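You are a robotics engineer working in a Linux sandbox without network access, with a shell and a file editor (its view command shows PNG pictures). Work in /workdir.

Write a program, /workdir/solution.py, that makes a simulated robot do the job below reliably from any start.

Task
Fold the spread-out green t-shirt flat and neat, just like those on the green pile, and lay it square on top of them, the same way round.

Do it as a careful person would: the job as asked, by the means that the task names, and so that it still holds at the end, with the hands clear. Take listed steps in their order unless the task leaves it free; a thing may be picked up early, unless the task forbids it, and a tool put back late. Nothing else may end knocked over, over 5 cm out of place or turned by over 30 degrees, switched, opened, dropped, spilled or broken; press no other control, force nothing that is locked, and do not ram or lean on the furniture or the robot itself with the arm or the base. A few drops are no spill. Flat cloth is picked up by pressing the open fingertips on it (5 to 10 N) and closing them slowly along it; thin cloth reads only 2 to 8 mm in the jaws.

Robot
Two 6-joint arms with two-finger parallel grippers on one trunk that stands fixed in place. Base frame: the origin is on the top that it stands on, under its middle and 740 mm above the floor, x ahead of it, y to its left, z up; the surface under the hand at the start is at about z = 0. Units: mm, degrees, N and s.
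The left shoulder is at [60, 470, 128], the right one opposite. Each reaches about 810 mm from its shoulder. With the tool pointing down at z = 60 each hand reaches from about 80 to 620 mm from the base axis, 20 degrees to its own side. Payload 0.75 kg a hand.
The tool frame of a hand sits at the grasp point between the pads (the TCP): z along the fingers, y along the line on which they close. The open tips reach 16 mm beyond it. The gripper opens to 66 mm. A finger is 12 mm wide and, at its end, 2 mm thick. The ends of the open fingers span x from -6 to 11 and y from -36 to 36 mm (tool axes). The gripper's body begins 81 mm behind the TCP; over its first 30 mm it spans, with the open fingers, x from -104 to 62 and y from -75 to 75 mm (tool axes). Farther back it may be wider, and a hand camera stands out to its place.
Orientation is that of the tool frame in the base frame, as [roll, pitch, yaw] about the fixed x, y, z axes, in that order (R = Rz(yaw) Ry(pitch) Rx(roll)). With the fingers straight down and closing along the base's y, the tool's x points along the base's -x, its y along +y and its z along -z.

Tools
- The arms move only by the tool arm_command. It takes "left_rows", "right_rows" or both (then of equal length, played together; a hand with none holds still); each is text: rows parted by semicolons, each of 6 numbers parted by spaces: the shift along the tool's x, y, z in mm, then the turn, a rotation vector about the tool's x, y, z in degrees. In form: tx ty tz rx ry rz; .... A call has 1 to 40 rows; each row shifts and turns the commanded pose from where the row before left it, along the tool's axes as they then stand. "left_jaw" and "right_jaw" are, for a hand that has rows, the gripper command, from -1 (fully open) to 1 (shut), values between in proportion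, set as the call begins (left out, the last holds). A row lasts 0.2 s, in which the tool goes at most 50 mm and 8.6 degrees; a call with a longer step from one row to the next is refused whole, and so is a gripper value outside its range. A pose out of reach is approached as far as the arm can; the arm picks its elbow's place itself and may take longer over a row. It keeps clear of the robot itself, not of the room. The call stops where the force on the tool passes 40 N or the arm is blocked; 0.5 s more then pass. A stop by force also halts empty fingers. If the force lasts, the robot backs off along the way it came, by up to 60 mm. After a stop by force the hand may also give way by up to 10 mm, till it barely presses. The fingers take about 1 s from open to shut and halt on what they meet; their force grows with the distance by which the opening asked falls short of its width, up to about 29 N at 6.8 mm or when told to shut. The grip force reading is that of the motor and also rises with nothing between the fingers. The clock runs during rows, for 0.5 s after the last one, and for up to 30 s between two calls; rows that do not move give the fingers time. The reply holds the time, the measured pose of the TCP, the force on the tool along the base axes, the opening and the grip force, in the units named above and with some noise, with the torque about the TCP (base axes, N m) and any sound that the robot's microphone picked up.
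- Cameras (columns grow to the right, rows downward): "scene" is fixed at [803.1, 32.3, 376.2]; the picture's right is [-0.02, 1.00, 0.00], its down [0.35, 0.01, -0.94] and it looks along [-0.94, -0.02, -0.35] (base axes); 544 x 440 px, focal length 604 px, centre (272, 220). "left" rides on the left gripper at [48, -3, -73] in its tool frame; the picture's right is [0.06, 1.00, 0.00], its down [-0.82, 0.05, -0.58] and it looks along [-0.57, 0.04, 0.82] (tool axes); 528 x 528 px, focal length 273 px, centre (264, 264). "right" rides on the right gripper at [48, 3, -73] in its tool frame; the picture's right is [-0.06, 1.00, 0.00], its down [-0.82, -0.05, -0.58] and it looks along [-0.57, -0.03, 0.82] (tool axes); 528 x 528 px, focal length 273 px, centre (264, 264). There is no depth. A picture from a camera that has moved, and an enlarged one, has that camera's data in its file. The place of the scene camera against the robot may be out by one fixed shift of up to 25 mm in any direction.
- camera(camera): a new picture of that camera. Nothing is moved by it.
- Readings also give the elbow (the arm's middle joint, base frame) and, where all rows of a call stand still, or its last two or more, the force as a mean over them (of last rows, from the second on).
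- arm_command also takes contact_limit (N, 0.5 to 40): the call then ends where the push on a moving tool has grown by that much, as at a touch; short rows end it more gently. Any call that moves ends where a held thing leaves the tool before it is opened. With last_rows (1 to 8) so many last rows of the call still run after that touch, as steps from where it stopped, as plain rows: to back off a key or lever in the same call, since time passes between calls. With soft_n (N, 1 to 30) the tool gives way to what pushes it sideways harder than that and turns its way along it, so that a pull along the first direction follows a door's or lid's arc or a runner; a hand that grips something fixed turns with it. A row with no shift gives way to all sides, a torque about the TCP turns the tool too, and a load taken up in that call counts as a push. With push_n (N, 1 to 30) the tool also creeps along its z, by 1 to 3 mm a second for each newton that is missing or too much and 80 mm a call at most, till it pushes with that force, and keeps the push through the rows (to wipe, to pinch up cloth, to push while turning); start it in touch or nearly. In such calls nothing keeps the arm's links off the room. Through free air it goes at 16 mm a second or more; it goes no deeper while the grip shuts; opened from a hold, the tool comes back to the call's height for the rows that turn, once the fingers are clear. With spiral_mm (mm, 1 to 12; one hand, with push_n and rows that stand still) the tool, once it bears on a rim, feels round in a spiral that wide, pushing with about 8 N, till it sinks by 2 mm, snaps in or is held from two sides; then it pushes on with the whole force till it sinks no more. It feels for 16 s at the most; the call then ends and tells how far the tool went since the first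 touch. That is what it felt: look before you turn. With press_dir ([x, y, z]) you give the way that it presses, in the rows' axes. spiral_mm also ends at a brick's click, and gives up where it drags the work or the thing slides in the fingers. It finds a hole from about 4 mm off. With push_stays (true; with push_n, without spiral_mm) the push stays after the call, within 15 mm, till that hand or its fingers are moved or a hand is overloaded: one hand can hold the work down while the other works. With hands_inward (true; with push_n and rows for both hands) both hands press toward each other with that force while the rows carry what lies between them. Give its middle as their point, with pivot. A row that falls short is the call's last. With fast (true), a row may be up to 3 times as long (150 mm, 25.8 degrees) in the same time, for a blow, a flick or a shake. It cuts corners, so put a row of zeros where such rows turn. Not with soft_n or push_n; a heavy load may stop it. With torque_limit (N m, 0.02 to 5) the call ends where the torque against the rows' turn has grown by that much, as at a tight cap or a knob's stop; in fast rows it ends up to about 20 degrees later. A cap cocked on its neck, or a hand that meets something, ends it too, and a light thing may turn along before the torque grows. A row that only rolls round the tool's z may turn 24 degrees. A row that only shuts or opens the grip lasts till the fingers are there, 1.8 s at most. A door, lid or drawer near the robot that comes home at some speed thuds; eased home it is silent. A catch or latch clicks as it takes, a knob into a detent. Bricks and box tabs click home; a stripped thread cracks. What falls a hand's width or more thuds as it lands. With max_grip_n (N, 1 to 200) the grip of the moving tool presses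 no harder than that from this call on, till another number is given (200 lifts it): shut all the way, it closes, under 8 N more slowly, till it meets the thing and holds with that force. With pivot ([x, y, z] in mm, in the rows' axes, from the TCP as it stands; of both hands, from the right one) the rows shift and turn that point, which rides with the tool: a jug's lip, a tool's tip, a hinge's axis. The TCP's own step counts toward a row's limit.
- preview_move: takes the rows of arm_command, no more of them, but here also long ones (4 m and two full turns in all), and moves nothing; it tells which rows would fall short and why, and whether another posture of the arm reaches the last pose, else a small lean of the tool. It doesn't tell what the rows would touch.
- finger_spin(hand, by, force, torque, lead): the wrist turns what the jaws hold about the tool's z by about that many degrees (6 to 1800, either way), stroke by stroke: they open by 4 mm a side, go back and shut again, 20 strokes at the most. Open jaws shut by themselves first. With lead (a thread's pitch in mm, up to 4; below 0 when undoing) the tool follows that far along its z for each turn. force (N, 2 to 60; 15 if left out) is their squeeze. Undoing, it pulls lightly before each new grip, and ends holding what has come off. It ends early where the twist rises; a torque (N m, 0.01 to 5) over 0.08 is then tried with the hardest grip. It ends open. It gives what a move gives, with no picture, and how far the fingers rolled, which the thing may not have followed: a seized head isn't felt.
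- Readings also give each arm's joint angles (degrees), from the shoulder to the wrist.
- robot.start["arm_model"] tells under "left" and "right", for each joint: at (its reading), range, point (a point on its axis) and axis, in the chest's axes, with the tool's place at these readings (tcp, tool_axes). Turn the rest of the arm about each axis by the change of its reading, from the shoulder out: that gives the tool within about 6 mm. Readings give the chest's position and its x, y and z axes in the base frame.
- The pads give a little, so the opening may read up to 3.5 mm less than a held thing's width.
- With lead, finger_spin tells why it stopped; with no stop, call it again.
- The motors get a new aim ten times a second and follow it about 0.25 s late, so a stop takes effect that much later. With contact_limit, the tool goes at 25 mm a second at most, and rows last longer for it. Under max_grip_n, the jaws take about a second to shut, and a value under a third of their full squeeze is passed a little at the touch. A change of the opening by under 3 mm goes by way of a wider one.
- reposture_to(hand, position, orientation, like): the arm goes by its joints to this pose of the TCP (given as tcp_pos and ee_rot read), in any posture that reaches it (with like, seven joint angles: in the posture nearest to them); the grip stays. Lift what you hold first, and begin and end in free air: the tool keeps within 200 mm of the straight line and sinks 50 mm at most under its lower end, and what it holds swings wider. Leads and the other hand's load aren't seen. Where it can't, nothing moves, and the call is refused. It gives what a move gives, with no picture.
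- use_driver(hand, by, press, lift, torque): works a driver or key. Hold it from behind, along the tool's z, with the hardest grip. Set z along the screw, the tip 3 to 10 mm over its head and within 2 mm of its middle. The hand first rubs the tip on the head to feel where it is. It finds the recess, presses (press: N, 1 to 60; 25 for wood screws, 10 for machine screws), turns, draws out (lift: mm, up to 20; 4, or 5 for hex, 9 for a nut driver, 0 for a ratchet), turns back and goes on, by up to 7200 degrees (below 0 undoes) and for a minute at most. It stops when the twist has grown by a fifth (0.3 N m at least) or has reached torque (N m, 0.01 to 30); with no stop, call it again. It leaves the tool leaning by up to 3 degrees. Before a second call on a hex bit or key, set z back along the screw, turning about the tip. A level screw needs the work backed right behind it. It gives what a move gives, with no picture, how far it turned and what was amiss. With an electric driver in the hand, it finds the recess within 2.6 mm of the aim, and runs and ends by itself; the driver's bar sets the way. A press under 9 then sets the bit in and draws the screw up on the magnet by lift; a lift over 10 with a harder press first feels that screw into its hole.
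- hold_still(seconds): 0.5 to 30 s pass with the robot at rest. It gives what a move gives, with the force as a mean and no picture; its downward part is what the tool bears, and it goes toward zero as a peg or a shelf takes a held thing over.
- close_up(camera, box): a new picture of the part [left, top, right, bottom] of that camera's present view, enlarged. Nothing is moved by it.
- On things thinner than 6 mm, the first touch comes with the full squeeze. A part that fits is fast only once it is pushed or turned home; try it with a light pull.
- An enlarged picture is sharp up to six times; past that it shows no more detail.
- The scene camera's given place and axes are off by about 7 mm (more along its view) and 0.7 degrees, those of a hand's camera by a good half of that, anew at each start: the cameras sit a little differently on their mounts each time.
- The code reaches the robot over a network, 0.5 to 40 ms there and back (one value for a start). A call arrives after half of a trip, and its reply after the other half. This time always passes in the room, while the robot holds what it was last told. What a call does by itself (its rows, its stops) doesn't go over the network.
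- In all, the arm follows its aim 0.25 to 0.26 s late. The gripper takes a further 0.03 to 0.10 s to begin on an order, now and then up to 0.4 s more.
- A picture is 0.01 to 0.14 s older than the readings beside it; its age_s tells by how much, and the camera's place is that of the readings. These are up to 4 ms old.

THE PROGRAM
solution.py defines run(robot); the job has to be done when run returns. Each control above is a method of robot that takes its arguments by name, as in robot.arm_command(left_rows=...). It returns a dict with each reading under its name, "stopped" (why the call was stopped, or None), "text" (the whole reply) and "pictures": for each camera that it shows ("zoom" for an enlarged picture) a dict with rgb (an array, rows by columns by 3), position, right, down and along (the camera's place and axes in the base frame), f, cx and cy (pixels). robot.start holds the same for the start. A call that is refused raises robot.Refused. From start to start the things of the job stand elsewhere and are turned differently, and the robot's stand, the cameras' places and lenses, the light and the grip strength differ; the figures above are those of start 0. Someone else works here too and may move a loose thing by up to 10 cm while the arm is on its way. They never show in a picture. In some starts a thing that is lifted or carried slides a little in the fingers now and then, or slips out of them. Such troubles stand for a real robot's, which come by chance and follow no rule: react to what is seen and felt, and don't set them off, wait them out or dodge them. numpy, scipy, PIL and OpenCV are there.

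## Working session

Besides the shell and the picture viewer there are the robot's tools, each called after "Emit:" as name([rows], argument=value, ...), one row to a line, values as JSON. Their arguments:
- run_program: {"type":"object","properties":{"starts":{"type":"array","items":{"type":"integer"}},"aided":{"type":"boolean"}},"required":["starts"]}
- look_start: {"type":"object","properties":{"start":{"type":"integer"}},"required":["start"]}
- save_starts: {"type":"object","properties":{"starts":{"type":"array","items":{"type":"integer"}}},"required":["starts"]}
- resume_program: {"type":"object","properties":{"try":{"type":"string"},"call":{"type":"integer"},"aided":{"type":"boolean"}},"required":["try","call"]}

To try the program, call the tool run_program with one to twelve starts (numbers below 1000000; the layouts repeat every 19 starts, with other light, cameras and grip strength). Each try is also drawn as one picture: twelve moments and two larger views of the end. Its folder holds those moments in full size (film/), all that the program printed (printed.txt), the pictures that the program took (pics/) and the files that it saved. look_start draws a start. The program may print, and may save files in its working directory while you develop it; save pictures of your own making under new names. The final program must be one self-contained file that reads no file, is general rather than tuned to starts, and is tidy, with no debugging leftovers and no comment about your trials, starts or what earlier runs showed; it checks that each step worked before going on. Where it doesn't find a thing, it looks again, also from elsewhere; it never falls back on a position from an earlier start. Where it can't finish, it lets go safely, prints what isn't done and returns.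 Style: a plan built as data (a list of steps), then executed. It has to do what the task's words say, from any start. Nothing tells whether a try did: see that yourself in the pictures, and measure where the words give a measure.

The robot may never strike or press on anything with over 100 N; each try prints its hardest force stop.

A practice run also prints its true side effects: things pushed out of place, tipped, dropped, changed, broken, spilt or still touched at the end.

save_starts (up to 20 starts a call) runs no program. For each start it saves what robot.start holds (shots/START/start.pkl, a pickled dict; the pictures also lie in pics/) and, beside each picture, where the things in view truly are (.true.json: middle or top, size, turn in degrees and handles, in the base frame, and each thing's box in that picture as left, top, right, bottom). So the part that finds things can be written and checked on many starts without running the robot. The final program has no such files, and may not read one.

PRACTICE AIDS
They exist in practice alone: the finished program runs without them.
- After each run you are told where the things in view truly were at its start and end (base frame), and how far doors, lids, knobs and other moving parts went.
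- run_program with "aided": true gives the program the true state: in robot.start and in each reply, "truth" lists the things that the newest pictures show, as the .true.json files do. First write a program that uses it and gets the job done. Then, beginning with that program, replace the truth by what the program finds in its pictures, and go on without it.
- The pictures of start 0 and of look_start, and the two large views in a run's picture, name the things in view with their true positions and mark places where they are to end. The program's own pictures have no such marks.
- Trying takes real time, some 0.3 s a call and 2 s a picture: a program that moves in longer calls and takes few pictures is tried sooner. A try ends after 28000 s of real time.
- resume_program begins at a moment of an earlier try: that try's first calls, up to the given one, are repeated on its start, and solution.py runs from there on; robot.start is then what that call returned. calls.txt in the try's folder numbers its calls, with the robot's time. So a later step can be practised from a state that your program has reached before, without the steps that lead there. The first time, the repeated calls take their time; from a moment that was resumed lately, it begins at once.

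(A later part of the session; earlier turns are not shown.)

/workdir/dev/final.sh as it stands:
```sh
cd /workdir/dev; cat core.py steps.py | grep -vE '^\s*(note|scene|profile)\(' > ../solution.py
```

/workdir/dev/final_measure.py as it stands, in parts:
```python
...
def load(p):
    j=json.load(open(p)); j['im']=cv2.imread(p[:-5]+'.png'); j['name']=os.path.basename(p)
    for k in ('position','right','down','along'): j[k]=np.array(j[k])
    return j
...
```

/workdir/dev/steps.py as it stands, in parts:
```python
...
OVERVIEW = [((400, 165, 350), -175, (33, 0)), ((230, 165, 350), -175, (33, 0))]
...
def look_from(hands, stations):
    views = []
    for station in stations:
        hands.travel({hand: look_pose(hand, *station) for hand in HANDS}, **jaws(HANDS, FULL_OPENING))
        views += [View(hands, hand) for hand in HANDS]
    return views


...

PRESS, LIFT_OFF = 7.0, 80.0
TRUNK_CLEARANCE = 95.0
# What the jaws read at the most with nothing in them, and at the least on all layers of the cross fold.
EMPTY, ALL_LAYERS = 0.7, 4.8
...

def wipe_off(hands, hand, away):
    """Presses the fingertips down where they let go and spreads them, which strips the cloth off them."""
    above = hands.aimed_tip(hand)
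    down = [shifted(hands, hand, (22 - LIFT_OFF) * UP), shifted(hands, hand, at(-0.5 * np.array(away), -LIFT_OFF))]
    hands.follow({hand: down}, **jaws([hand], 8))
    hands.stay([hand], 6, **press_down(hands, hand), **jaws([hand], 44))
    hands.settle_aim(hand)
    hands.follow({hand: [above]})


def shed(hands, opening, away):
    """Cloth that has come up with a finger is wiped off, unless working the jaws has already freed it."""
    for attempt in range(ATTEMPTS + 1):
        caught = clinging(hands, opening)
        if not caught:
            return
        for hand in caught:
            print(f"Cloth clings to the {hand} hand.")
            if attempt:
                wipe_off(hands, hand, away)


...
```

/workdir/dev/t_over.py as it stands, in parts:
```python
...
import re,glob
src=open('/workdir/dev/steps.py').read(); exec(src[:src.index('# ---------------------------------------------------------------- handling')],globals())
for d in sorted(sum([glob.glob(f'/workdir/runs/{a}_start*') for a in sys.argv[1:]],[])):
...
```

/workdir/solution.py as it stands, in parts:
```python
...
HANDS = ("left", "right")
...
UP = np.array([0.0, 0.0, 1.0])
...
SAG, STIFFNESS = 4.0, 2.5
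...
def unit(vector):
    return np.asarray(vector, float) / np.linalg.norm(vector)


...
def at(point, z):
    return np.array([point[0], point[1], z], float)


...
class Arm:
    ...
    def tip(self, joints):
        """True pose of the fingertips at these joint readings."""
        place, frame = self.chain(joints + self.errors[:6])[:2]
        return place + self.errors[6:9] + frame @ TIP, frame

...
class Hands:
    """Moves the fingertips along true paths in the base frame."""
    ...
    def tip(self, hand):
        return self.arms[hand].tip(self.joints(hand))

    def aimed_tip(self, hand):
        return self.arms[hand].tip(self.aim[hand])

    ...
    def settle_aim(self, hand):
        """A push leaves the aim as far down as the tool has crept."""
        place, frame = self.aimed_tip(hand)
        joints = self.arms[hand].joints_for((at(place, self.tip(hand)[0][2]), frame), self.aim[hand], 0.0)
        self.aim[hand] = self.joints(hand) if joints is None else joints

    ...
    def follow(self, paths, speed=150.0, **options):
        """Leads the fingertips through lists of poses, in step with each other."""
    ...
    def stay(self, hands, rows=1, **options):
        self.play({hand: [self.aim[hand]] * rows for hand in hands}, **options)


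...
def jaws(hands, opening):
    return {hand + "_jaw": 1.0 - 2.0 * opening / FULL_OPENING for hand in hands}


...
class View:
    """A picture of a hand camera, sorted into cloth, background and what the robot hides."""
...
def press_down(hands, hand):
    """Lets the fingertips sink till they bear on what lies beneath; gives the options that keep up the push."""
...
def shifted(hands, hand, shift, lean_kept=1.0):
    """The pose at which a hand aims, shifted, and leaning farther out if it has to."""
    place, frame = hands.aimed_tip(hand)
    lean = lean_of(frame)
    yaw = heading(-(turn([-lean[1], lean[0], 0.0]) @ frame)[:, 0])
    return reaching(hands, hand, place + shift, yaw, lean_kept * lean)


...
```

View /workdir/pics/t.png

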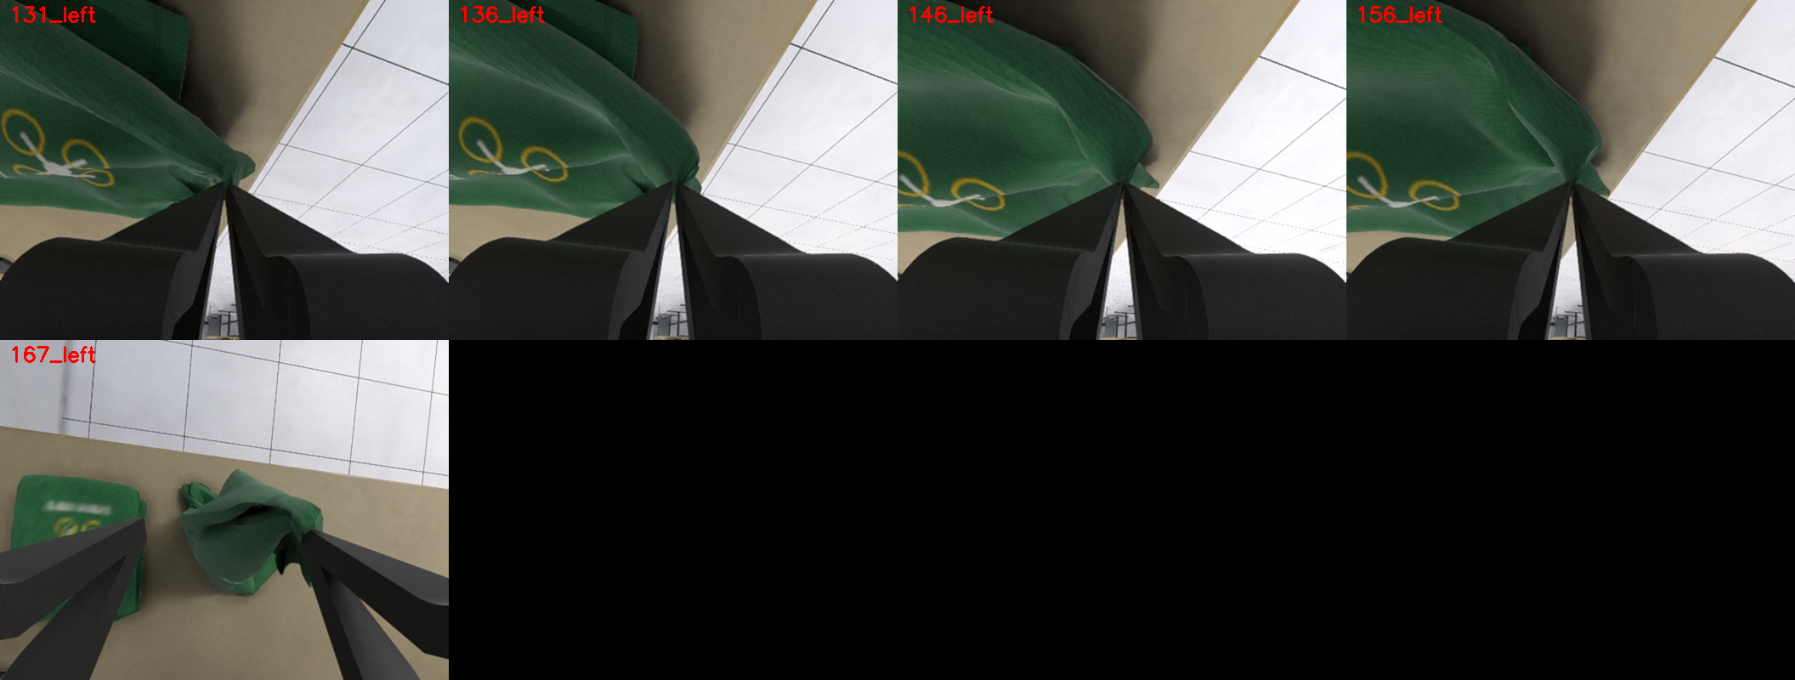

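```bash
cd /workdir && cat >> dev/cling_h.py <<'E'
def nothing(hands, h, away): pass
def hard(hands, h, away):
    up = hands.aimed_tip(h)
    hands.follow({h: [shifted(hands, h, -58 * UP), shifted(hands, h, -at(away, 80))]}, **jaws([h], 8))
    press = press_down(hands, h); press['push_n'] = 18
    hands.stay([h], 4, **press); print('   pressed', hands.tip(h)[0].round(), hands.reading[h + '_contact_force'])
    hands.stay([h], 6, **press, **jaws([h], 56)); print('   spread', hands.tip(h)[0].round(), hands.reading[h + '_contact_force'], hands.reading[h + '_width'])
    hands.settle_aim(h); hands.follow({h: [up]}); print('   up', hands.tip(h)[0].round(), up[0].round())
def pin(hands, h, away):
    o = HANDS[h == 'left']; ups = {k: hands.aimed_tip(k) for k in HANDS}
    line = unit((ups[h][0] - ups[o][0])[:2]); inward = -unit(away)
    hands.follow({h: [shifted(hands, h, -at(away, 50))], o: [shifted(hands, o, at(-away + 20 * inward + 20 * line, -50))]})
    hands.follow({o: [shifted(hands, o, -22 * UP)]}); press_down(hands, o); hands.settle_aim(o)
    hands.follow({o: [shifted(hands, o, -8 * UP)]}); print('   pinned', hands.tip(o)[0].round(), hands.reading[o + '_contact_force'])
    hands.follow({h: [shifted(hands, h, at(20 * line, 40)), shifted(hands, h, at(30 * line, 100))]}, speed=80.0); View(hands, h); View(hands, o)
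    hands.follow({k: [ups[k]] for k in HANDS})
E
cat dev/final_v4.py dev/cling_h.py > solution.py; echo "ORDER = [nothing, hard, pin]" >> solution.py
```

```text
(no output)
```

Emit:
resume_program(try="048_start264733", call=103, aided=false)

```text
start 264733: the program ran to its end; ended at 179 s after 11 calls; force stops 0; side effects: none; picture: runs/062_start264733/film.png
truly, at the start (base frame, mm): green t-shirt middle [320.0, -40.0, 2.0], its own corners (two of the hem, then the upper outer ends) [[80.0, 114.0, 2.0], [98.0, -219.0, 2.0], [449.0, -285.0, 3.0], [421.0, 219.0, 3.0]], the middle of its top edge [523.0, -28.0, 2.0], 100% lying open; folded green t-shirt middle [374.0, 359.0, 52.0], turned 90.0 degrees; folded green t-shirt middle [368.0, 365.0, 31.0], turned 91.0 degrees; folded green t-shirt middle [365.0, 361.0, 10.0], turned 89.0 degrees
truly, at the end (base frame, mm): green t-shirt middle [413.0, 14.0, 14.0], its own corners (two of the hem, then the upper outer ends) [[488.0, 36.0, 11.0], [481.0, -21.0, 10.0], [398.0, 16.0, 18.0], [463.0, -12.0, 16.0]], the middle of its top edge [527.0, 4.0, 2.0], 29% lying open
caught ['left']
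nothing
caught []
```

```bash
cd /workdir && cat > dev/ls_pics.py <<'E'
import cv2,glob,numpy as np,sys
d=sorted(glob.glob('/workdir/runs/*'))[-1]
ps=[p for p in sorted(glob.glob(d+'/pics/*.png')) if '/000_' not in p][-16:]
ims=[]
for p in ps:
    i=cv2.imread(p)[:400].copy(); cv2.putText(i,p.split('/')[-1][:-4],(10,25),0,0.8,(0,0,255),2); ims.append(i)
while len(ims)%4: ims.append(ims[0]*0)
cv2.imwrite('/workdir/pics/t.png',cv2.resize(np.vstack([np.hstack(ims[i:i+4]) for i in range(0,len(ims),4)]),None,fx=0.7,fy=0.7))
E
python3 dev/ls_pics.py
```

```text
(no output)
```

View /workdir/pics/t.png

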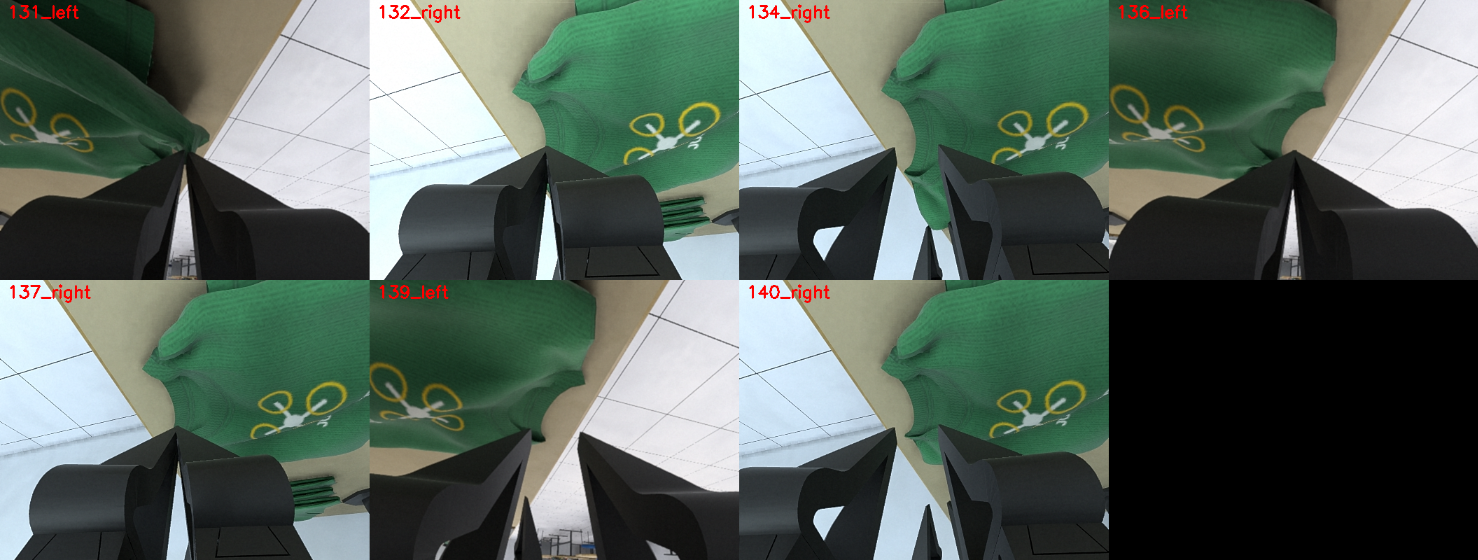

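```bash
cd /workdir && cat dev/final_v4.py dev/cling_h.py > solution.py; echo "ORDER = [hard, pin]" >> solution.py
```

```text
(no output)
```

Emit:
resume_program(try="060_start264733", call=117, aided=false)

```text
start 264733: the program ran to its end; ended at 213 s after 31 calls; force stops 0; side effects: none; picture: runs/063_start264733/film.png
truly, at the start (base frame, mm): green t-shirt middle [320.0, -40.0, 2.0], its own corners (two of the hem, then the upper outer ends) [[80.0, 114.0, 2.0], [98.0, -219.0, 2.0], [449.0, -285.0, 3.0], [421.0, 219.0, 3.0]], the middle of its top edge [523.0, -28.0, 2.0], 100% lying open; folded green t-shirt middle [374.0, 359.0, 52.0], turned 90.0 degrees; folded green t-shirt middle [368.0, 365.0, 31.0], turned 91.0 degrees; folded green t-shirt middle [365.0, 361.0, 10.0], turned 89.0 degrees
truly, at the end (base frame, mm): green t-shirt middle [415.0, 14.0, 13.0], its own corners (two of the hem, then the upper outer ends) [[486.0, 39.0, 11.0], [481.0, -20.0, 10.0], [398.0, 16.0, 18.0], [478.0, -4.0, 8.0]], the middle of its top edge [534.0, 4.0, 2.0], 30% lying open
caught ['left']
hard
   pressed [519.  76.   3.] [3.1, 1.8, 20.0]
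   spread [524.  79.   3.] [3.5, 2.7, 20.3] 54.8
   up [519.  74.  19.] [520.  76.  53.]
    left 0.145
caught ['left']
pin
   pinned [480. -21.  15.] [1.4, -0.6, 14.3]
    left 0.178
caught ['left']
```

```bash
cd /workdir && python3 dev/ls_pics.py
```

```text
(no output)
```

View /workdir/pics/t.png

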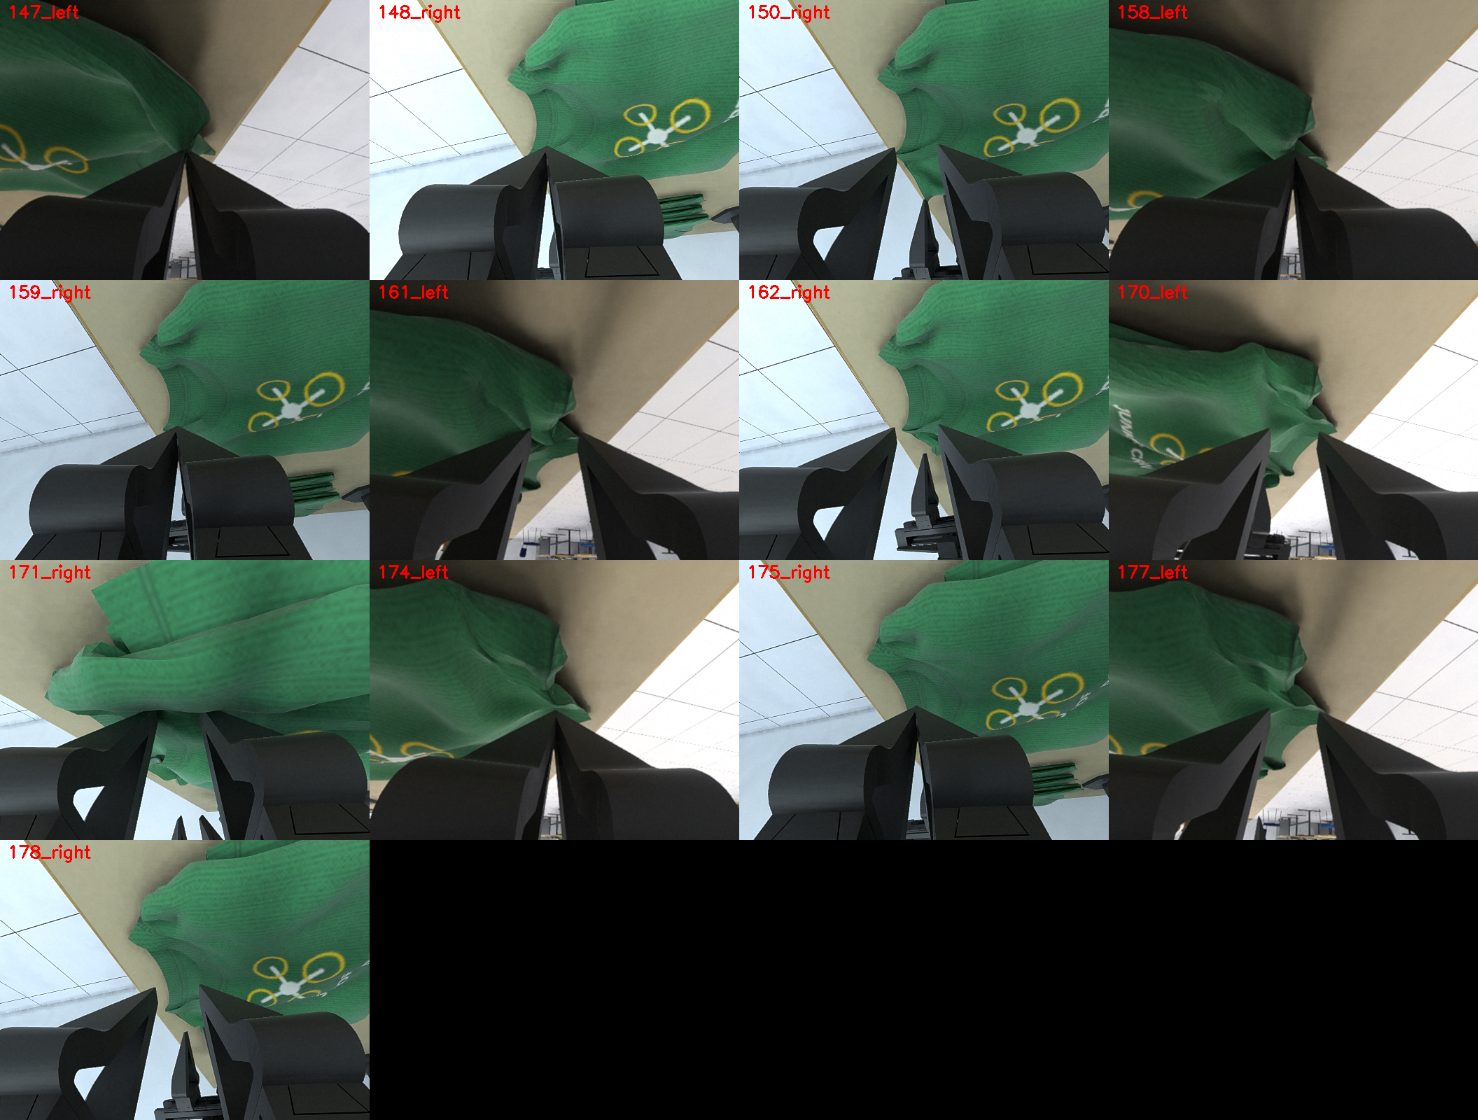

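```bash
cd /workdir && python3 - <<'E'
p='dev/steps.py'; s=open(p).read()
old=s[s.index('def wipe_off('):s.index('def shed(')]
new='''def wipe_off(hands, hand, away):
    """Presses the fingertips firmly down where they let go and spreads them, which strips the cloth off them."""
    above = hands.aimed_tip(hand)
    down = [shifted(hands, hand, (22 - LIFT_OFF) * UP), shifted(hands, hand, -at(away, LIFT_OFF))]
    hands.follow({hand: down}, **jaws([hand], 8))
    press = {**press_down(hands, hand), "push_n": FIRM_PRESS}
    hands.stay([hand], 4, **press)
    hands.stay([hand], 6, **press, **jaws([hand], 56))
    hands.settle_aim(hand)
    hands.follow({hand: [(above[0] + FIRM_PRESS / STIFFNESS * UP, above[1])]})


'''
s=s.replace(old,new).replace('PRESS, LIFT_OFF = 7.0, 80.0\nTRUNK_CLEARANCE = 95.0\n','PRESS, FIRM_PRESS = 7.0, 18.0\nLIFT_OFF, TRUNK_CLEARANCE = 80.0, 95.0\n')
open(p,'w').write(s)
E
sh dev/final.sh; cp solution.py dev/final_v4.py; awk 'length>120' solution.py
cat >> solution.py <<'E'


import pickle, os
SAG = 24.0
_change = View.change_at_tips
def _spy(self, before):
    c = _change(self, before); print('   ', self.arm.hand, round(float(c), 3), self.arm.tip(self.joints)[0].round()); return c
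View.change_at_tips = _spy
def run(robot):
    start = robot.start; n = os.getcwd().split('start')[-1]
    robot.start = {**pickle.load(open(f'/workdir/shots/{n}/start.pkl', 'rb')), **start}
    hands = Hands(robot); away = np.array([20.0, 0])
    if hands.tip('left')[0][2] < 65: hands.follow({'left': [shifted(hands, 'left', 27 * UP)]})
    shed(hands, 24, away)
    look_from(hands, OVERVIEW[:1])
E
```

```text
(no output)
```

Emit:
resume_program(try="060_start264733", call=117, aided=false)

```text
start 264733: the program ran to its end; ended at 222 s after 36 calls; force stops 0; side effects: none; picture: runs/064_start264733/film.png
truly, at the start (base frame, mm): green t-shirt middle [320.0, -40.0, 2.0], its own corners (two of the hem, then the upper outer ends) [[80.0, 114.0, 2.0], [98.0, -219.0, 2.0], [449.0, -285.0, 3.0], [421.0, 219.0, 3.0]], the middle of its top edge [523.0, -28.0, 2.0], 100% lying open; folded green t-shirt middle [374.0, 359.0, 52.0], turned 90.0 degrees; folded green t-shirt middle [368.0, 365.0, 31.0], turned 91.0 degrees; folded green t-shirt middle [365.0, 361.0, 10.0], turned 89.0 degrees
truly, at the end (base frame, mm): green t-shirt middle [415.0, 14.0, 14.0], its own corners (two of the hem, then the upper outer ends) [[484.0, 36.0, 14.0], [481.0, -21.0, 10.0], [396.0, 15.0, 18.0], [489.0, -1.0, 7.0]], the middle of its top edge [531.0, 0.0, 2.0], 29% lying open; folded green t-shirt middle [374.0, 359.0, 52.0], turned 90.0 degrees; folded green t-shirt middle [368.0, 365.0, 31.0], turned 91.0 degrees; folded green t-shirt middle [365.0, 361.0, 10.0], turned 89.0 degrees
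    right 0.0 [512. -47.  88.]
Cloth clings to the left hand.
    right 0.0 [512. -47.  89.]
Cloth clings to the left hand.
    right 0.0 [512. -47.  91.]
Cloth clings to the left hand.
    left 0.0 [519.  78.  65.]
    right 0.0 [513. -46.  93.]
```

```bash
cd /workdir && python3 dev/ls_pics.py; cp pics/t.png pics/t2.png
```

```text
(no output)
```

Emit:
resume_program(try="048_start264733", call=103, aided=false)

```text
start 264733: the program ran to its end; ended at 185 s after 15 calls; force stops 0; side effects: none; picture: runs/065_start264733/film.png
truly, at the start (base frame, mm): green t-shirt middle [320.0, -40.0, 2.0], its own corners (two of the hem, then the upper outer ends) [[80.0, 114.0, 2.0], [98.0, -219.0, 2.0], [449.0, -285.0, 3.0], [421.0, 219.0, 3.0]], the middle of its top edge [523.0, -28.0, 2.0], 100% lying open; folded green t-shirt middle [374.0, 359.0, 52.0], turned 90.0 degrees; folded green t-shirt middle [368.0, 365.0, 31.0], turned 91.0 degrees; folded green t-shirt middle [365.0, 361.0, 10.0], turned 89.0 degrees
truly, at the end (base frame, mm): green t-shirt middle [413.0, 14.0, 14.0], its own corners (two of the hem, then the upper outer ends) [[488.0, 36.0, 11.0], [481.0, -21.0, 10.0], [398.0, 16.0, 18.0], [463.0, -12.0, 16.0]], the middle of its top edge [527.0, 4.0, 2.0], 29% lying open; folded green t-shirt middle [374.0, 359.0, 52.0], turned 90.0 degrees; folded green t-shirt middle [368.0, 365.0, 31.0], turned 91.0 degrees; folded green t-shirt middle [365.0, 361.0, 10.0], turned 89.0 degrees
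    right 0.0 [512. -48.  83.]
Cloth clings to the left hand.
    left 0.0 [520.  75.  80.]
    right 0.0 [512. -48.  84.]
```

View /workdir/pics/t2.png

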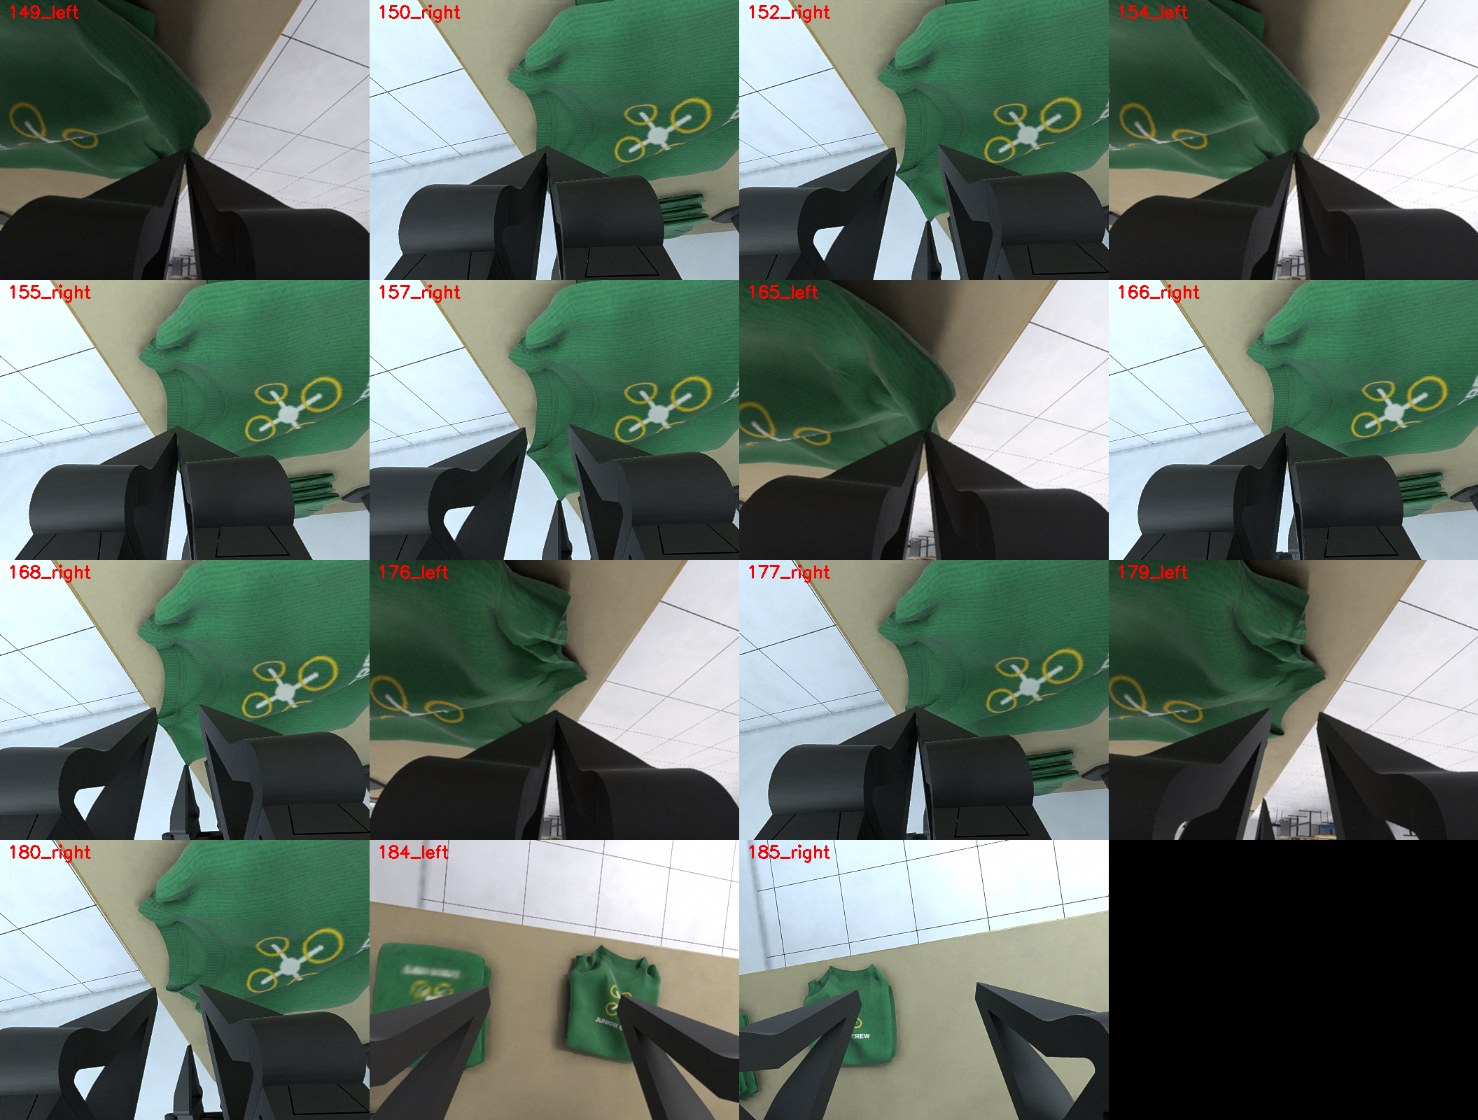

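```bash
cd /workdir && cp dev/final_v4.py solution.py && python3 -c "import ast;ast.parse(open('solution.py').read())" && grep -nE "pickle|open\(|note\(|truth|import os" solution.py; sed -n '/^def clinging/,/^def back_out/p' solution.py
```

```text
def clinging(hands, opening):
    """Shuts and opens the lifted jaws; gives the hands whose fingers feel cloth or stir it."""
    hands.stay(HANDS, 1, **jaws(HANDS, 0))
    felt = {hand: hands.reading[hand + "_width"] > EMPTY for hand in HANDS}
    shut = {hand: View(hands, hand) for hand in HANDS}
    hands.stay(HANDS, 1, **jaws(HANDS, opening))
    return [hand for hand in HANDS if felt[hand] or View(hands, hand).change_at_tips(shut[hand]) > 0.07]


def wipe_off(hands, hand, away):
    """Presses the fingertips firmly down where they let go and spreads them, which strips the cloth off them."""
    above = hands.aimed_tip(hand)
    down = [shifted(hands, hand, (22 - LIFT_OFF) * UP), shifted(hands, hand, -at(away, LIFT_OFF))]
    hands.follow({hand: down}, **jaws([hand], 8))
    press = {**press_down(hands, hand), "push_n": FIRM_PRESS}
    hands.stay([hand], 4, **press)
    hands.stay([hand], 6, **press, **jaws([hand], 56))
    hands.settle_aim(hand)
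    hands.follow({hand: [(above[0] + FIRM_PRESS / STIFFNESS * UP, above[1])]})


def shed(hands, opening, away):
    """Cloth that has come up with a finger is wiped off, unless working the jaws has already freed it."""
    for attempt in range(ATTEMPTS + 1):
        caught = clinging(hands, opening)
        if not caught:
            return
        for hand in caught:
            print(f"Cloth clings to the {hand} hand.")
            if attempt:
                wipe_off(hands, hand, away)


def let_go(hands, opening, away, lean_kept=1.0):
    """Opens the jaws a little, draws them off the cloth's edge and lifts them."""
    hands.trail = []
    hands.stay(HANDS, 1, **jaws(HANDS, opening))
    move(hands, {hand: shifted(hands, hand, at(away, 22)) for hand in HANDS},
         {hand: shifted(hands, hand, at(away, LIFT_OFF), lean_kept) for hand in HANDS})
    shed(hands, opening, away)


def back_out(hands):
```

Emit:
run_program(starts=[351,352,353,354,355,356,120457,377810,590223,643118,812906,947775], aided=false)

```text
start 351: the program ran to its end; ended at 341 s after 225 calls; force stops 0; side effects: none; picture: runs/066_start351/film.png
truly, at the start (base frame, mm): green t-shirt middle [324.0, -100.0, 2.0], its own corners (two of the hem, then the upper outer ends) [[108.0, 87.0, 2.0], [79.0, -245.0, 2.0], [415.0, -361.0, 3.0], [459.0, 141.0, 3.0]], the middle of its top edge [526.0, -118.0, 2.0], 100% lying open; folded green t-shirt middle [374.0, 309.0, 52.0], turned 90.0 degrees; folded green t-shirt middle [368.0, 315.0, 31.0], turned 91.0 degrees; folded green t-shirt middle [365.0, 311.0, 10.0], turned 89.0 degrees
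truly, at the end (base frame, mm): green t-shirt middle [386.0, 310.0, 75.0], its own corners (two of the hem, then the upper outer ends) [[304.0, 283.0, 71.0], [303.0, 335.0, 72.0], [374.0, 295.0, 67.0], [347.0, 353.0, 76.0]], the middle of its top edge [279.0, 317.0, 64.0], 27% lying open; folded green t-shirt middle [386.0, 306.0, 52.0], turned 89.0 degrees; folded green t-shirt middle [366.0, 310.0, 31.0], turned 90.0 degrees; folded green t-shirt middle [362.0, 310.0, 10.0], turned 90.0 degrees
The shirt lies folded on the pile.

start 352: the program ran to its end; ended at 352 s after 229 calls; force stops 0; side effects: none; picture: runs/066_start352/film.png
truly, at the start (base frame, mm): green t-shirt middle [297.0, 20.0, 2.0], its own corners (two of the hem, then the upper outer ends) [[61.0, 180.0, 2.0], [71.0, -153.0, 2.0], [419.0, -229.0, 3.0], [404.0, 276.0, 3.0]], the middle of its top edge [500.0, 26.0, 2.0], 100% lying open; folded green t-shirt middle [374.0, 409.0, 52.0], turned 90.0 degrees; folded green t-shirt middle [368.0, 415.0, 31.0], turned 91.0 degrees; folded green t-shirt middle [365.0, 411.0, 10.0], turned 89.0 degrees
truly, at the end (base frame, mm): green t-shirt middle [373.0, 407.0, 76.0], its own corners (two of the hem, then the upper outer ends) [[291.0, 378.0, 71.0], [291.0, 425.0, 73.0], [369.0, 393.0, 71.0], [329.0, 453.0, 79.0]], the middle of its top edge [263.0, 400.0, 63.0], 26% lying open; folded green t-shirt middle [375.0, 405.0, 52.0], turned 89.0 degrees; folded green t-shirt middle [355.0, 408.0, 31.0], turned 91.0 degrees; folded green t-shirt middle [353.0, 407.0, 10.0], turned 91.0 degrees
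The shirt lies folded on the pile.

start 353: the program ran to its end; ended at 350 s after 229 calls; force stops 0; side effects: none; picture: runs/066_start353/film.png
truly, at the start (base frame, mm): green t-shirt middle [301.0, -2.0, 2.0], its own corners (two of the hem, then the upper outer ends) [[55.0, 141.0, 2.0], [87.0, -190.0, 2.0], [439.0, -243.0, 3.0], [391.0, 260.0, 3.0]], the middle of its top edge [503.0, 17.0, 2.0], 100% lying open; folded green t-shirt middle [374.0, 409.0, 52.0], turned 90.0 degrees; folded green t-shirt middle [368.0, 415.0, 31.0], turned 91.0 degrees; folded green t-shirt middle [365.0, 411.0, 10.0], turned 89.0 degrees
truly, at the end (base frame, mm): green t-shirt middle [393.0, 404.0, 75.0], its own corners (two of the hem, then the upper outer ends) [[317.0, 363.0, 71.0], [326.0, 451.0, 78.0], [397.0, 420.0, 67.0], [336.0, 439.0, 87.0]], the middle of its top edge [276.0, 409.0, 64.0], 29% lying open; folded green t-shirt middle [387.0, 401.0, 52.0], turned 89.0 degrees; folded green t-shirt middle [367.0, 404.0, 31.0], turned 90.0 degrees; folded green t-shirt middle [363.0, 401.0, 10.0], turned 91.0 degrees
The shirt lies folded on the pile.

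start 354: the program ran to its end; ended at 352 s after 229 calls; force stops 0; side effects: none; picture: runs/066_start354/film.png
truly, at the start (base frame, mm): green t-shirt middle [290.0, -15.0, 2.0], its own corners (two of the hem, then the upper outer ends) [[74.0, 172.0, 2.0], [45.0, -160.0, 2.0], [382.0, -276.0, 3.0], [426.0, 227.0, 3.0]], the middle of its top edge [492.0, -32.0, 2.0], 100% lying open; folded green t-shirt middle [374.0, 409.0, 52.0], turned 90.0 degrees; folded green t-shirt middle [368.0, 415.0, 31.0], turned 91.0 degrees; folded green t-shirt middle [365.0, 411.0, 10.0], turned 89.0 degrees
truly, at the end (base frame, mm): green t-shirt middle [382.0, 411.0, 74.0], its own corners (two of the hem, then the upper outer ends) [[294.0, 391.0, 71.0], [293.0, 452.0, 72.0], [394.0, 438.0, 70.0], [332.0, 433.0, 67.0]], the middle of its top edge [277.0, 421.0, 66.0], 29% lying open; folded green t-shirt middle [386.0, 411.0, 52.0], turned 84.0 degrees; folded green t-shirt middle [364.0, 408.0, 31.0], turned 90.0 degrees; folded green t-shirt middle [362.0, 408.0, 10.0], turned 90.0 degrees
The shirt lies folded on the pile.

start 355: the program ran to its end; ended at 347 s after 229 calls; force stops 0; side effects: none; picture: runs/066_start355/film.png
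truly, at the start (base frame, mm): green t-shirt middle [289.0, 3.0, 2.0], its own corners (two of the hem, then the upper outer ends) [[50.0, 159.0, 2.0], [65.0, -174.0, 2.0], [415.0, -244.0, 3.0], [392.0, 260.0, 3.0]], the middle of its top edge [492.0, 12.0, 2.0], 100% lying open; folded green t-shirt middle [374.0, 409.0, 52.0], turned 90.0 degrees; folded green t-shirt middle [368.0, 415.0, 31.0], turned 91.0 degrees; folded green t-shirt middle [365.0, 411.0, 10.0], turned 89.0 degrees
truly, at the end (base frame, mm): green t-shirt middle [381.0, 409.0, 75.0], its own corners (two of the hem, then the upper outer ends) [[295.0, 388.0, 72.0], [299.0, 434.0, 70.0], [365.0, 348.0, 71.0], [335.0, 472.0, 76.0]], the middle of its top edge [269.0, 412.0, 64.0], 26% lying open; folded green t-shirt middle [366.0, 410.0, 52.0], turned 90.0 degrees; folded green t-shirt middle [357.0, 414.0, 31.0], turned 91.0 degrees; folded green t-shirt middle [355.0, 414.0, 10.0], turned 91.0 degrees
The shirt lies folded on the pile.

start 356: the program ran to its end; ended at 379 s after 251 calls; force stops 0; side effects: none; picture: runs/066_start356/film.png
truly, at the start (base frame, mm): green t-shirt middle [280.0, 101.0, 2.0], its own corners (two of the hem, then the upper outer ends) [[52.0, 271.0, 2.0], [46.0, -62.0, 2.0], [390.0, -153.0, 3.0], [399.0, 351.0, 3.0]], the middle of its top edge [483.0, 97.0, 2.0], 100% lying open; folded green t-shirt middle [324.0, 509.0, 52.0], turned 90.0 degrees; folded green t-shirt middle [318.0, 515.0, 31.0], turned 91.0 degrees; folded green t-shirt middle [315.0, 511.0, 10.0], turned 89.0 degrees
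truly, at the end (base frame, mm): green t-shirt middle [340.0, 501.0, 75.0], its own corners (two of the hem, then the upper outer ends) [[258.0, 485.0, 71.0], [252.0, 536.0, 74.0], [345.0, 496.0, 67.0], [327.0, 499.0, 82.0]], the middle of its top edge [232.0, 510.0, 63.0], 28% lying open; folded green t-shirt middle [343.0, 501.0, 52.0], turned 88.0 degrees; folded green t-shirt middle [328.0, 505.0, 31.0], turned 88.0 degrees; folded green t-shirt middle [327.0, 502.0, 10.0], turned 89.0 degrees
While trying to fold the left side in: the left hand holds too little cloth.
The shirt lies folded on the pile.

start 120457: the program ran to its end; ended at 401 s after 255 calls; force stops 0; side effects: none; picture: runs/066_start120457/film.png
truly, at the start (base frame, mm): green t-shirt middle [283.0, -2.0, 2.0], its own corners (two of the hem, then the upper outer ends) [[50.0, 163.0, 2.0], [53.0, -170.0, 2.0], [400.0, -254.0, 3.0], [396.0, 251.0, 3.0]], the middle of its top edge [486.0, -1.0, 2.0], 100% lying open; folded green t-shirt middle [324.0, 409.0, 52.0], turned 90.0 degrees; folded green t-shirt middle [318.0, 415.0, 31.0], turned 91.0 degrees; folded green t-shirt middle [315.0, 411.0, 10.0], turned 89.0 degrees
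truly, at the end (base frame, mm): green t-shirt middle [332.0, 408.0, 75.0], its own corners (two of the hem, then the upper outer ends) [[255.0, 369.0, 70.0], [249.0, 438.0, 71.0], [323.0, 352.0, 71.0], [301.0, 412.0, 71.0]], the middle of its top edge [217.0, 413.0, 64.0], 27% lying open; folded green t-shirt middle [314.0, 408.0, 52.0], turned 90.0 degrees; folded green t-shirt middle [307.0, 412.0, 31.0], turned 91.0 degrees; folded green t-shirt middle [305.0, 411.0, 10.0], turned 91.0 degrees
While trying to lay the shirt on the pile: the right hand holds too little cloth.
The shirt lies folded on the pile.

start 377810: the program ran to its end; ended at 351 s after 231 calls; force stops 0; side effects: none; picture: runs/066_start377810/film.png
truly, at the start (base frame, mm): green t-shirt middle [280.0, 101.0, 2.0], its own corners (two of the hem, then the upper outer ends) [[52.0, 271.0, 2.0], [46.0, -62.0, 2.0], [390.0, -153.0, 3.0], [399.0, 351.0, 3.0]], the middle of its top edge [483.0, 97.0, 2.0], 100% lying open; folded green t-shirt middle [324.0, 509.0, 52.0], turned 90.0 degrees; folded green t-shirt middle [318.0, 515.0, 31.0], turned 91.0 degrees; folded green t-shirt middle [315.0, 511.0, 10.0], turned 89.0 degrees
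truly, at the end (base frame, mm): green t-shirt middle [323.0, 513.0, 75.0], its own corners (two of the hem, then the upper outer ends) [[238.0, 473.0, 70.0], [240.0, 540.0, 73.0], [324.0, 482.0, 70.0], [279.0, 556.0, 76.0]], the middle of its top edge [212.0, 520.0, 63.0], 26% lying open; folded green t-shirt middle [324.0, 511.0, 52.0], turned 90.0 degrees; folded green t-shirt middle [305.0, 515.0, 31.0], turned 90.0 degrees; folded green t-shirt middle [305.0, 515.0, 10.0], turned 90.0 degrees
The shirt lies folded on the pile.

start 590223: the program ran to its end; ended at 344 s after 229 calls; force stops 0; side effects: none; picture: runs/066_start590223/film.png
truly, at the start (base frame, mm): green t-shirt middle [297.0, -35.0, 2.0], its own corners (two of the hem, then the upper outer ends) [[64.0, 130.0, 2.0], [67.0, -203.0, 2.0], [414.0, -286.0, 3.0], [410.0, 218.0, 3.0]], the middle of its top edge [500.0, -33.0, 2.0], 100% lying open; folded green t-shirt middle [324.0, 409.0, 52.0], turned 90.0 degrees; folded green t-shirt middle [318.0, 415.0, 31.0], turned 91.0 degrees; folded green t-shirt middle [315.0, 411.0, 10.0], turned 89.0 degrees
truly, at the end (base frame, mm): green t-shirt middle [333.0, 412.0, 75.0], its own corners (two of the hem, then the upper outer ends) [[253.0, 378.0, 76.0], [273.0, 477.0, 70.0], [335.0, 402.0, 67.0], [290.0, 463.0, 89.0]], the middle of its top edge [222.0, 422.0, 60.0], 28% lying open; folded green t-shirt middle [339.0, 407.0, 52.0], turned 90.0 degrees; folded green t-shirt middle [312.0, 411.0, 31.0], turned 90.0 degrees; folded green t-shirt middle [309.0, 410.0, 10.0], turned 90.0 degrees
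The shirt lies folded on the pile.

start 643118: the program ran to its end; ended at 349 s after 227 calls; force stops 0; side effects: none; picture: runs/066_start643118/film.png
truly, at the start (base frame, mm): green t-shirt middle [320.0, -40.0, 2.0], its own corners (two of the hem, then the upper outer ends) [[80.0, 114.0, 2.0], [98.0, -219.0, 2.0], [449.0, -285.0, 3.0], [421.0, 219.0, 3.0]], the middle of its top edge [523.0, -28.0, 2.0], 100% lying open; folded green t-shirt middle [374.0, 359.0, 52.0], turned 90.0 degrees; folded green t-shirt middle [368.0, 365.0, 31.0], turned 91.0 degrees; folded green t-shirt middle [365.0, 361.0, 10.0], turned 89.0 degrees
truly, at the end (base frame, mm): green t-shirt middle [383.0, 361.0, 75.0], its own corners (two of the hem, then the upper outer ends) [[304.0, 336.0, 71.0], [323.0, 392.0, 71.0], [360.0, 320.0, 71.0], [359.0, 389.0, 78.0]], the middle of its top edge [264.0, 365.0, 64.0], 28% lying open; folded green t-shirt middle [372.0, 357.0, 52.0], turned 89.0 degrees; folded green t-shirt middle [364.0, 360.0, 31.0], turned 91.0 degrees; folded green t-shirt middle [359.0, 360.0, 10.0], turned 91.0 degrees
The shirt lies folded on the pile.

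start 812906: the program ran to its end; ended at 350 s after 229 calls; force stops 0; side effects: none; picture: runs/066_start812906/film.png
truly, at the start (base frame, mm): green t-shirt middle [297.0, 20.0, 2.0], its own corners (two of the hem, then the upper outer ends) [[61.0, 180.0, 2.0], [71.0, -153.0, 2.0], [419.0, -229.0, 3.0], [404.0, 276.0, 3.0]], the middle of its top edge [500.0, 26.0, 2.0], 100% lying open; folded green t-shirt middle [374.0, 409.0, 52.0], turned 90.0 degrees; folded green t-shirt middle [368.0, 415.0, 31.0], turned 91.0 degrees; folded green t-shirt middle [365.0, 411.0, 10.0], turned 89.0 degrees
truly, at the end (base frame, mm): green t-shirt middle [386.0, 395.0, 74.0], its own corners (two of the hem, then the upper outer ends) [[312.0, 361.0, 71.0], [318.0, 413.0, 71.0], [363.0, 343.0, 71.0], [345.0, 442.0, 75.0]], the middle of its top edge [266.0, 393.0, 64.0], 28% lying open; folded green t-shirt middle [371.0, 399.0, 52.0], turned 89.0 degrees; folded green t-shirt middle [360.0, 402.0, 31.0], turned 90.0 degrees; folded green t-shirt middle [358.0, 401.0, 10.0], turned 91.0 degrees
The shirt lies folded on the pile.

start 947775: the program ran to its end; ended at 351 s after 229 calls; force stops 0; side effects: none; picture: runs/066_start947775/film.png
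truly, at the start (base frame, mm): green t-shirt middle [325.0, -41.0, 2.0], its own corners (two of the hem, then the upper outer ends) [[94.0, 126.0, 2.0], [93.0, -207.0, 2.0], [439.0, -294.0, 3.0], [440.0, 211.0, 3.0]], the middle of its top edge [528.0, -41.0, 2.0], 100% lying open; folded green t-shirt middle [374.0, 409.0, 52.0], turned 90.0 degrees; folded green t-shirt middle [368.0, 415.0, 31.0], turned 91.0 degrees; folded green t-shirt middle [365.0, 411.0, 10.0], turned 89.0 degrees
truly, at the end (base frame, mm): green t-shirt middle [380.0, 413.0, 73.0], its own corners (two of the hem, then the upper outer ends) [[327.0, 378.0, 72.0], [318.0, 447.0, 72.0], [337.0, 355.0, 71.0], [327.0, 474.0, 79.0]], the middle of its top edge [248.0, 423.0, 64.0], 30% lying open; folded green t-shirt middle [365.0, 411.0, 52.0], turned 90.0 degrees; folded green t-shirt middle [359.0, 415.0, 31.0], turned 91.0 degrees; folded green t-shirt middle [356.0, 413.0, 10.0], turned 91.0 degrees
The shirt lies folded on the pile.
```

```bash
cd /workdir && python3 dev/final_measure2.py 066 && cp pics/t.png pics/t_m2.png; python3 dev/final_measure.py 066 && cp pics/t.png pics/t_m1.png; python3 dev/final_ends.py 066 351 352 353 354 355 356 && cp pics/t.png pics/t_e1.png; python3 dev/final_ends.py 066 120457 377810 590223 643118 812906 947775 && cp pics/t.png pics/t_e2.png
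```

```text
start | pile box | beyond it: rear collar left right | growth in width | width at rear, middle, shoulders
 120457 | 222 184 | [12 -1  0 18] | 18 | [179 192 201] pile 183
    351 | 219 177 | [10 -6  6  2] | 8 | [173 181 184] pile 177
    352 | 218 186 | [ 6 -2  2  2] | 4 | [169 179 189] pile 186
    353 | 222 186 | [16 -5  0 15] | 15 | [180 190 200] pile 186
    354 | 219 181 | [10 -5 35  0] | 35 | [183 207 216] pile 180
    355 | 224 178 | [13 -8 -1  2] | 1 | [170 175 178] pile 178
    356 | 226 185 | [ 7  4  4 14] | 18 | [177 195 203] pile 185
 377810 | 219 180 | [ 8 -4  2  2] | 4 | [172 184 184] pile 179
 590223 | 222 180 | [14 -9 10  5] | 15 | [182 192 195] pile 180
 643118 | 226 184 | [15  5  1  0] | 1 | [177 181 185] pile 183
 812906 | 217 186 | [16 -1 -4  8] | 4 | [168 183 189] pile 186
 947775 | 216 176 | [17 13  0  7] | 7 | [176 179 182] pile 176
mean [ 12.   -1.6   4.6   6.2  10.8 175.5 186.5 192.2 181.6] sd [ 3.6  6.   9.8  6.   9.5  4.9  8.6 10.6  3.5]
start | pile LxW | shirt LxW | top z | turn | edge offsets out(+) rear, collar, left, right | farthest point beyond pile edge | beyond own edge
120457 | 207 177 | 210 173 | 96.0 | -1.0 | [ 7 -4 -1 -4] | [ 8 -4  0  6] | [ 2 10  2 10] pile own [ 2 10  2  2]
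351 | 203 176 | 203 184 | 92.0 | 7.0 | [ 6 -8  6  0] | [12 -8 10  1] | [ 1 13  6  9] pile own [ 6 11 12  1]
352 | 201 170 | 204 169 | 96.0 | -1.5 | [ 4  0  1 -3] | [ 2  2  1 -1] | [ 3 12  1  2] pile own [ 4 11  4  1]
353 | 206 175 | 210 183 | 92.0 | -2.5 | [12 -7  3  5] | [13 -7  2 10] | [2 9 3 4] pile own [3 9 2 2]
354 | 204 175 | 195 193 | 90.0 | -1.5 | [ 1 -8 19 -1] | [14 -8 35  1] | [18 12 28  1] pile own [ 2 11  9  1]
355 | 205 176 | 207 166 | 98.0 | 0.0 | [ 9 -7 -5 -5] | [  9 -10  -5  -1] | [4 7 1 7] pile own [ 4 10  1  3]
356 | 206 175 | 203 190 | 102.0 | 3.5 | [ 2 -4  6  9] | [ 4 -2  9  7] | [ 4 16  1 12] pile own [ 2 11  2  9]
377810 | 203 174 | 200 175 | 96.0 | -2.5 | [ 4 -6  4 -4] | [ 5 -6  5  0] | [4 9 2 8] pile own [ 2 10  2  8]
590223 | 204 174 | 205 179 | 96.0 | 6.0 | [10 -9  7  0] | [ 11 -10  12   1] | [ 5 10  1 11] pile own [3 9 2 2]
643118 | 208 179 | 217 176 | 100.0 | 2.0 | [ 8  1  2 -6] | [10  2  4 -3] | [2 9 5 1] pile own [3 9 4 1]
812906 | 200 168 | 210 169 | 94.0 | -4.0 | [11 -4  0  1] | [12  2 -1  5] | [ 1 11  4  4] pile own [ 4 10  4  1]
947775 | 201 173 | 228 169 | 92.0 | 4.5 | [12 11  0 -2] | [15 13 -1  8] | [2 8 1 5] pile own [5 9 5 1]
(900, 1800, 3)
(900, 1800, 3)
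```

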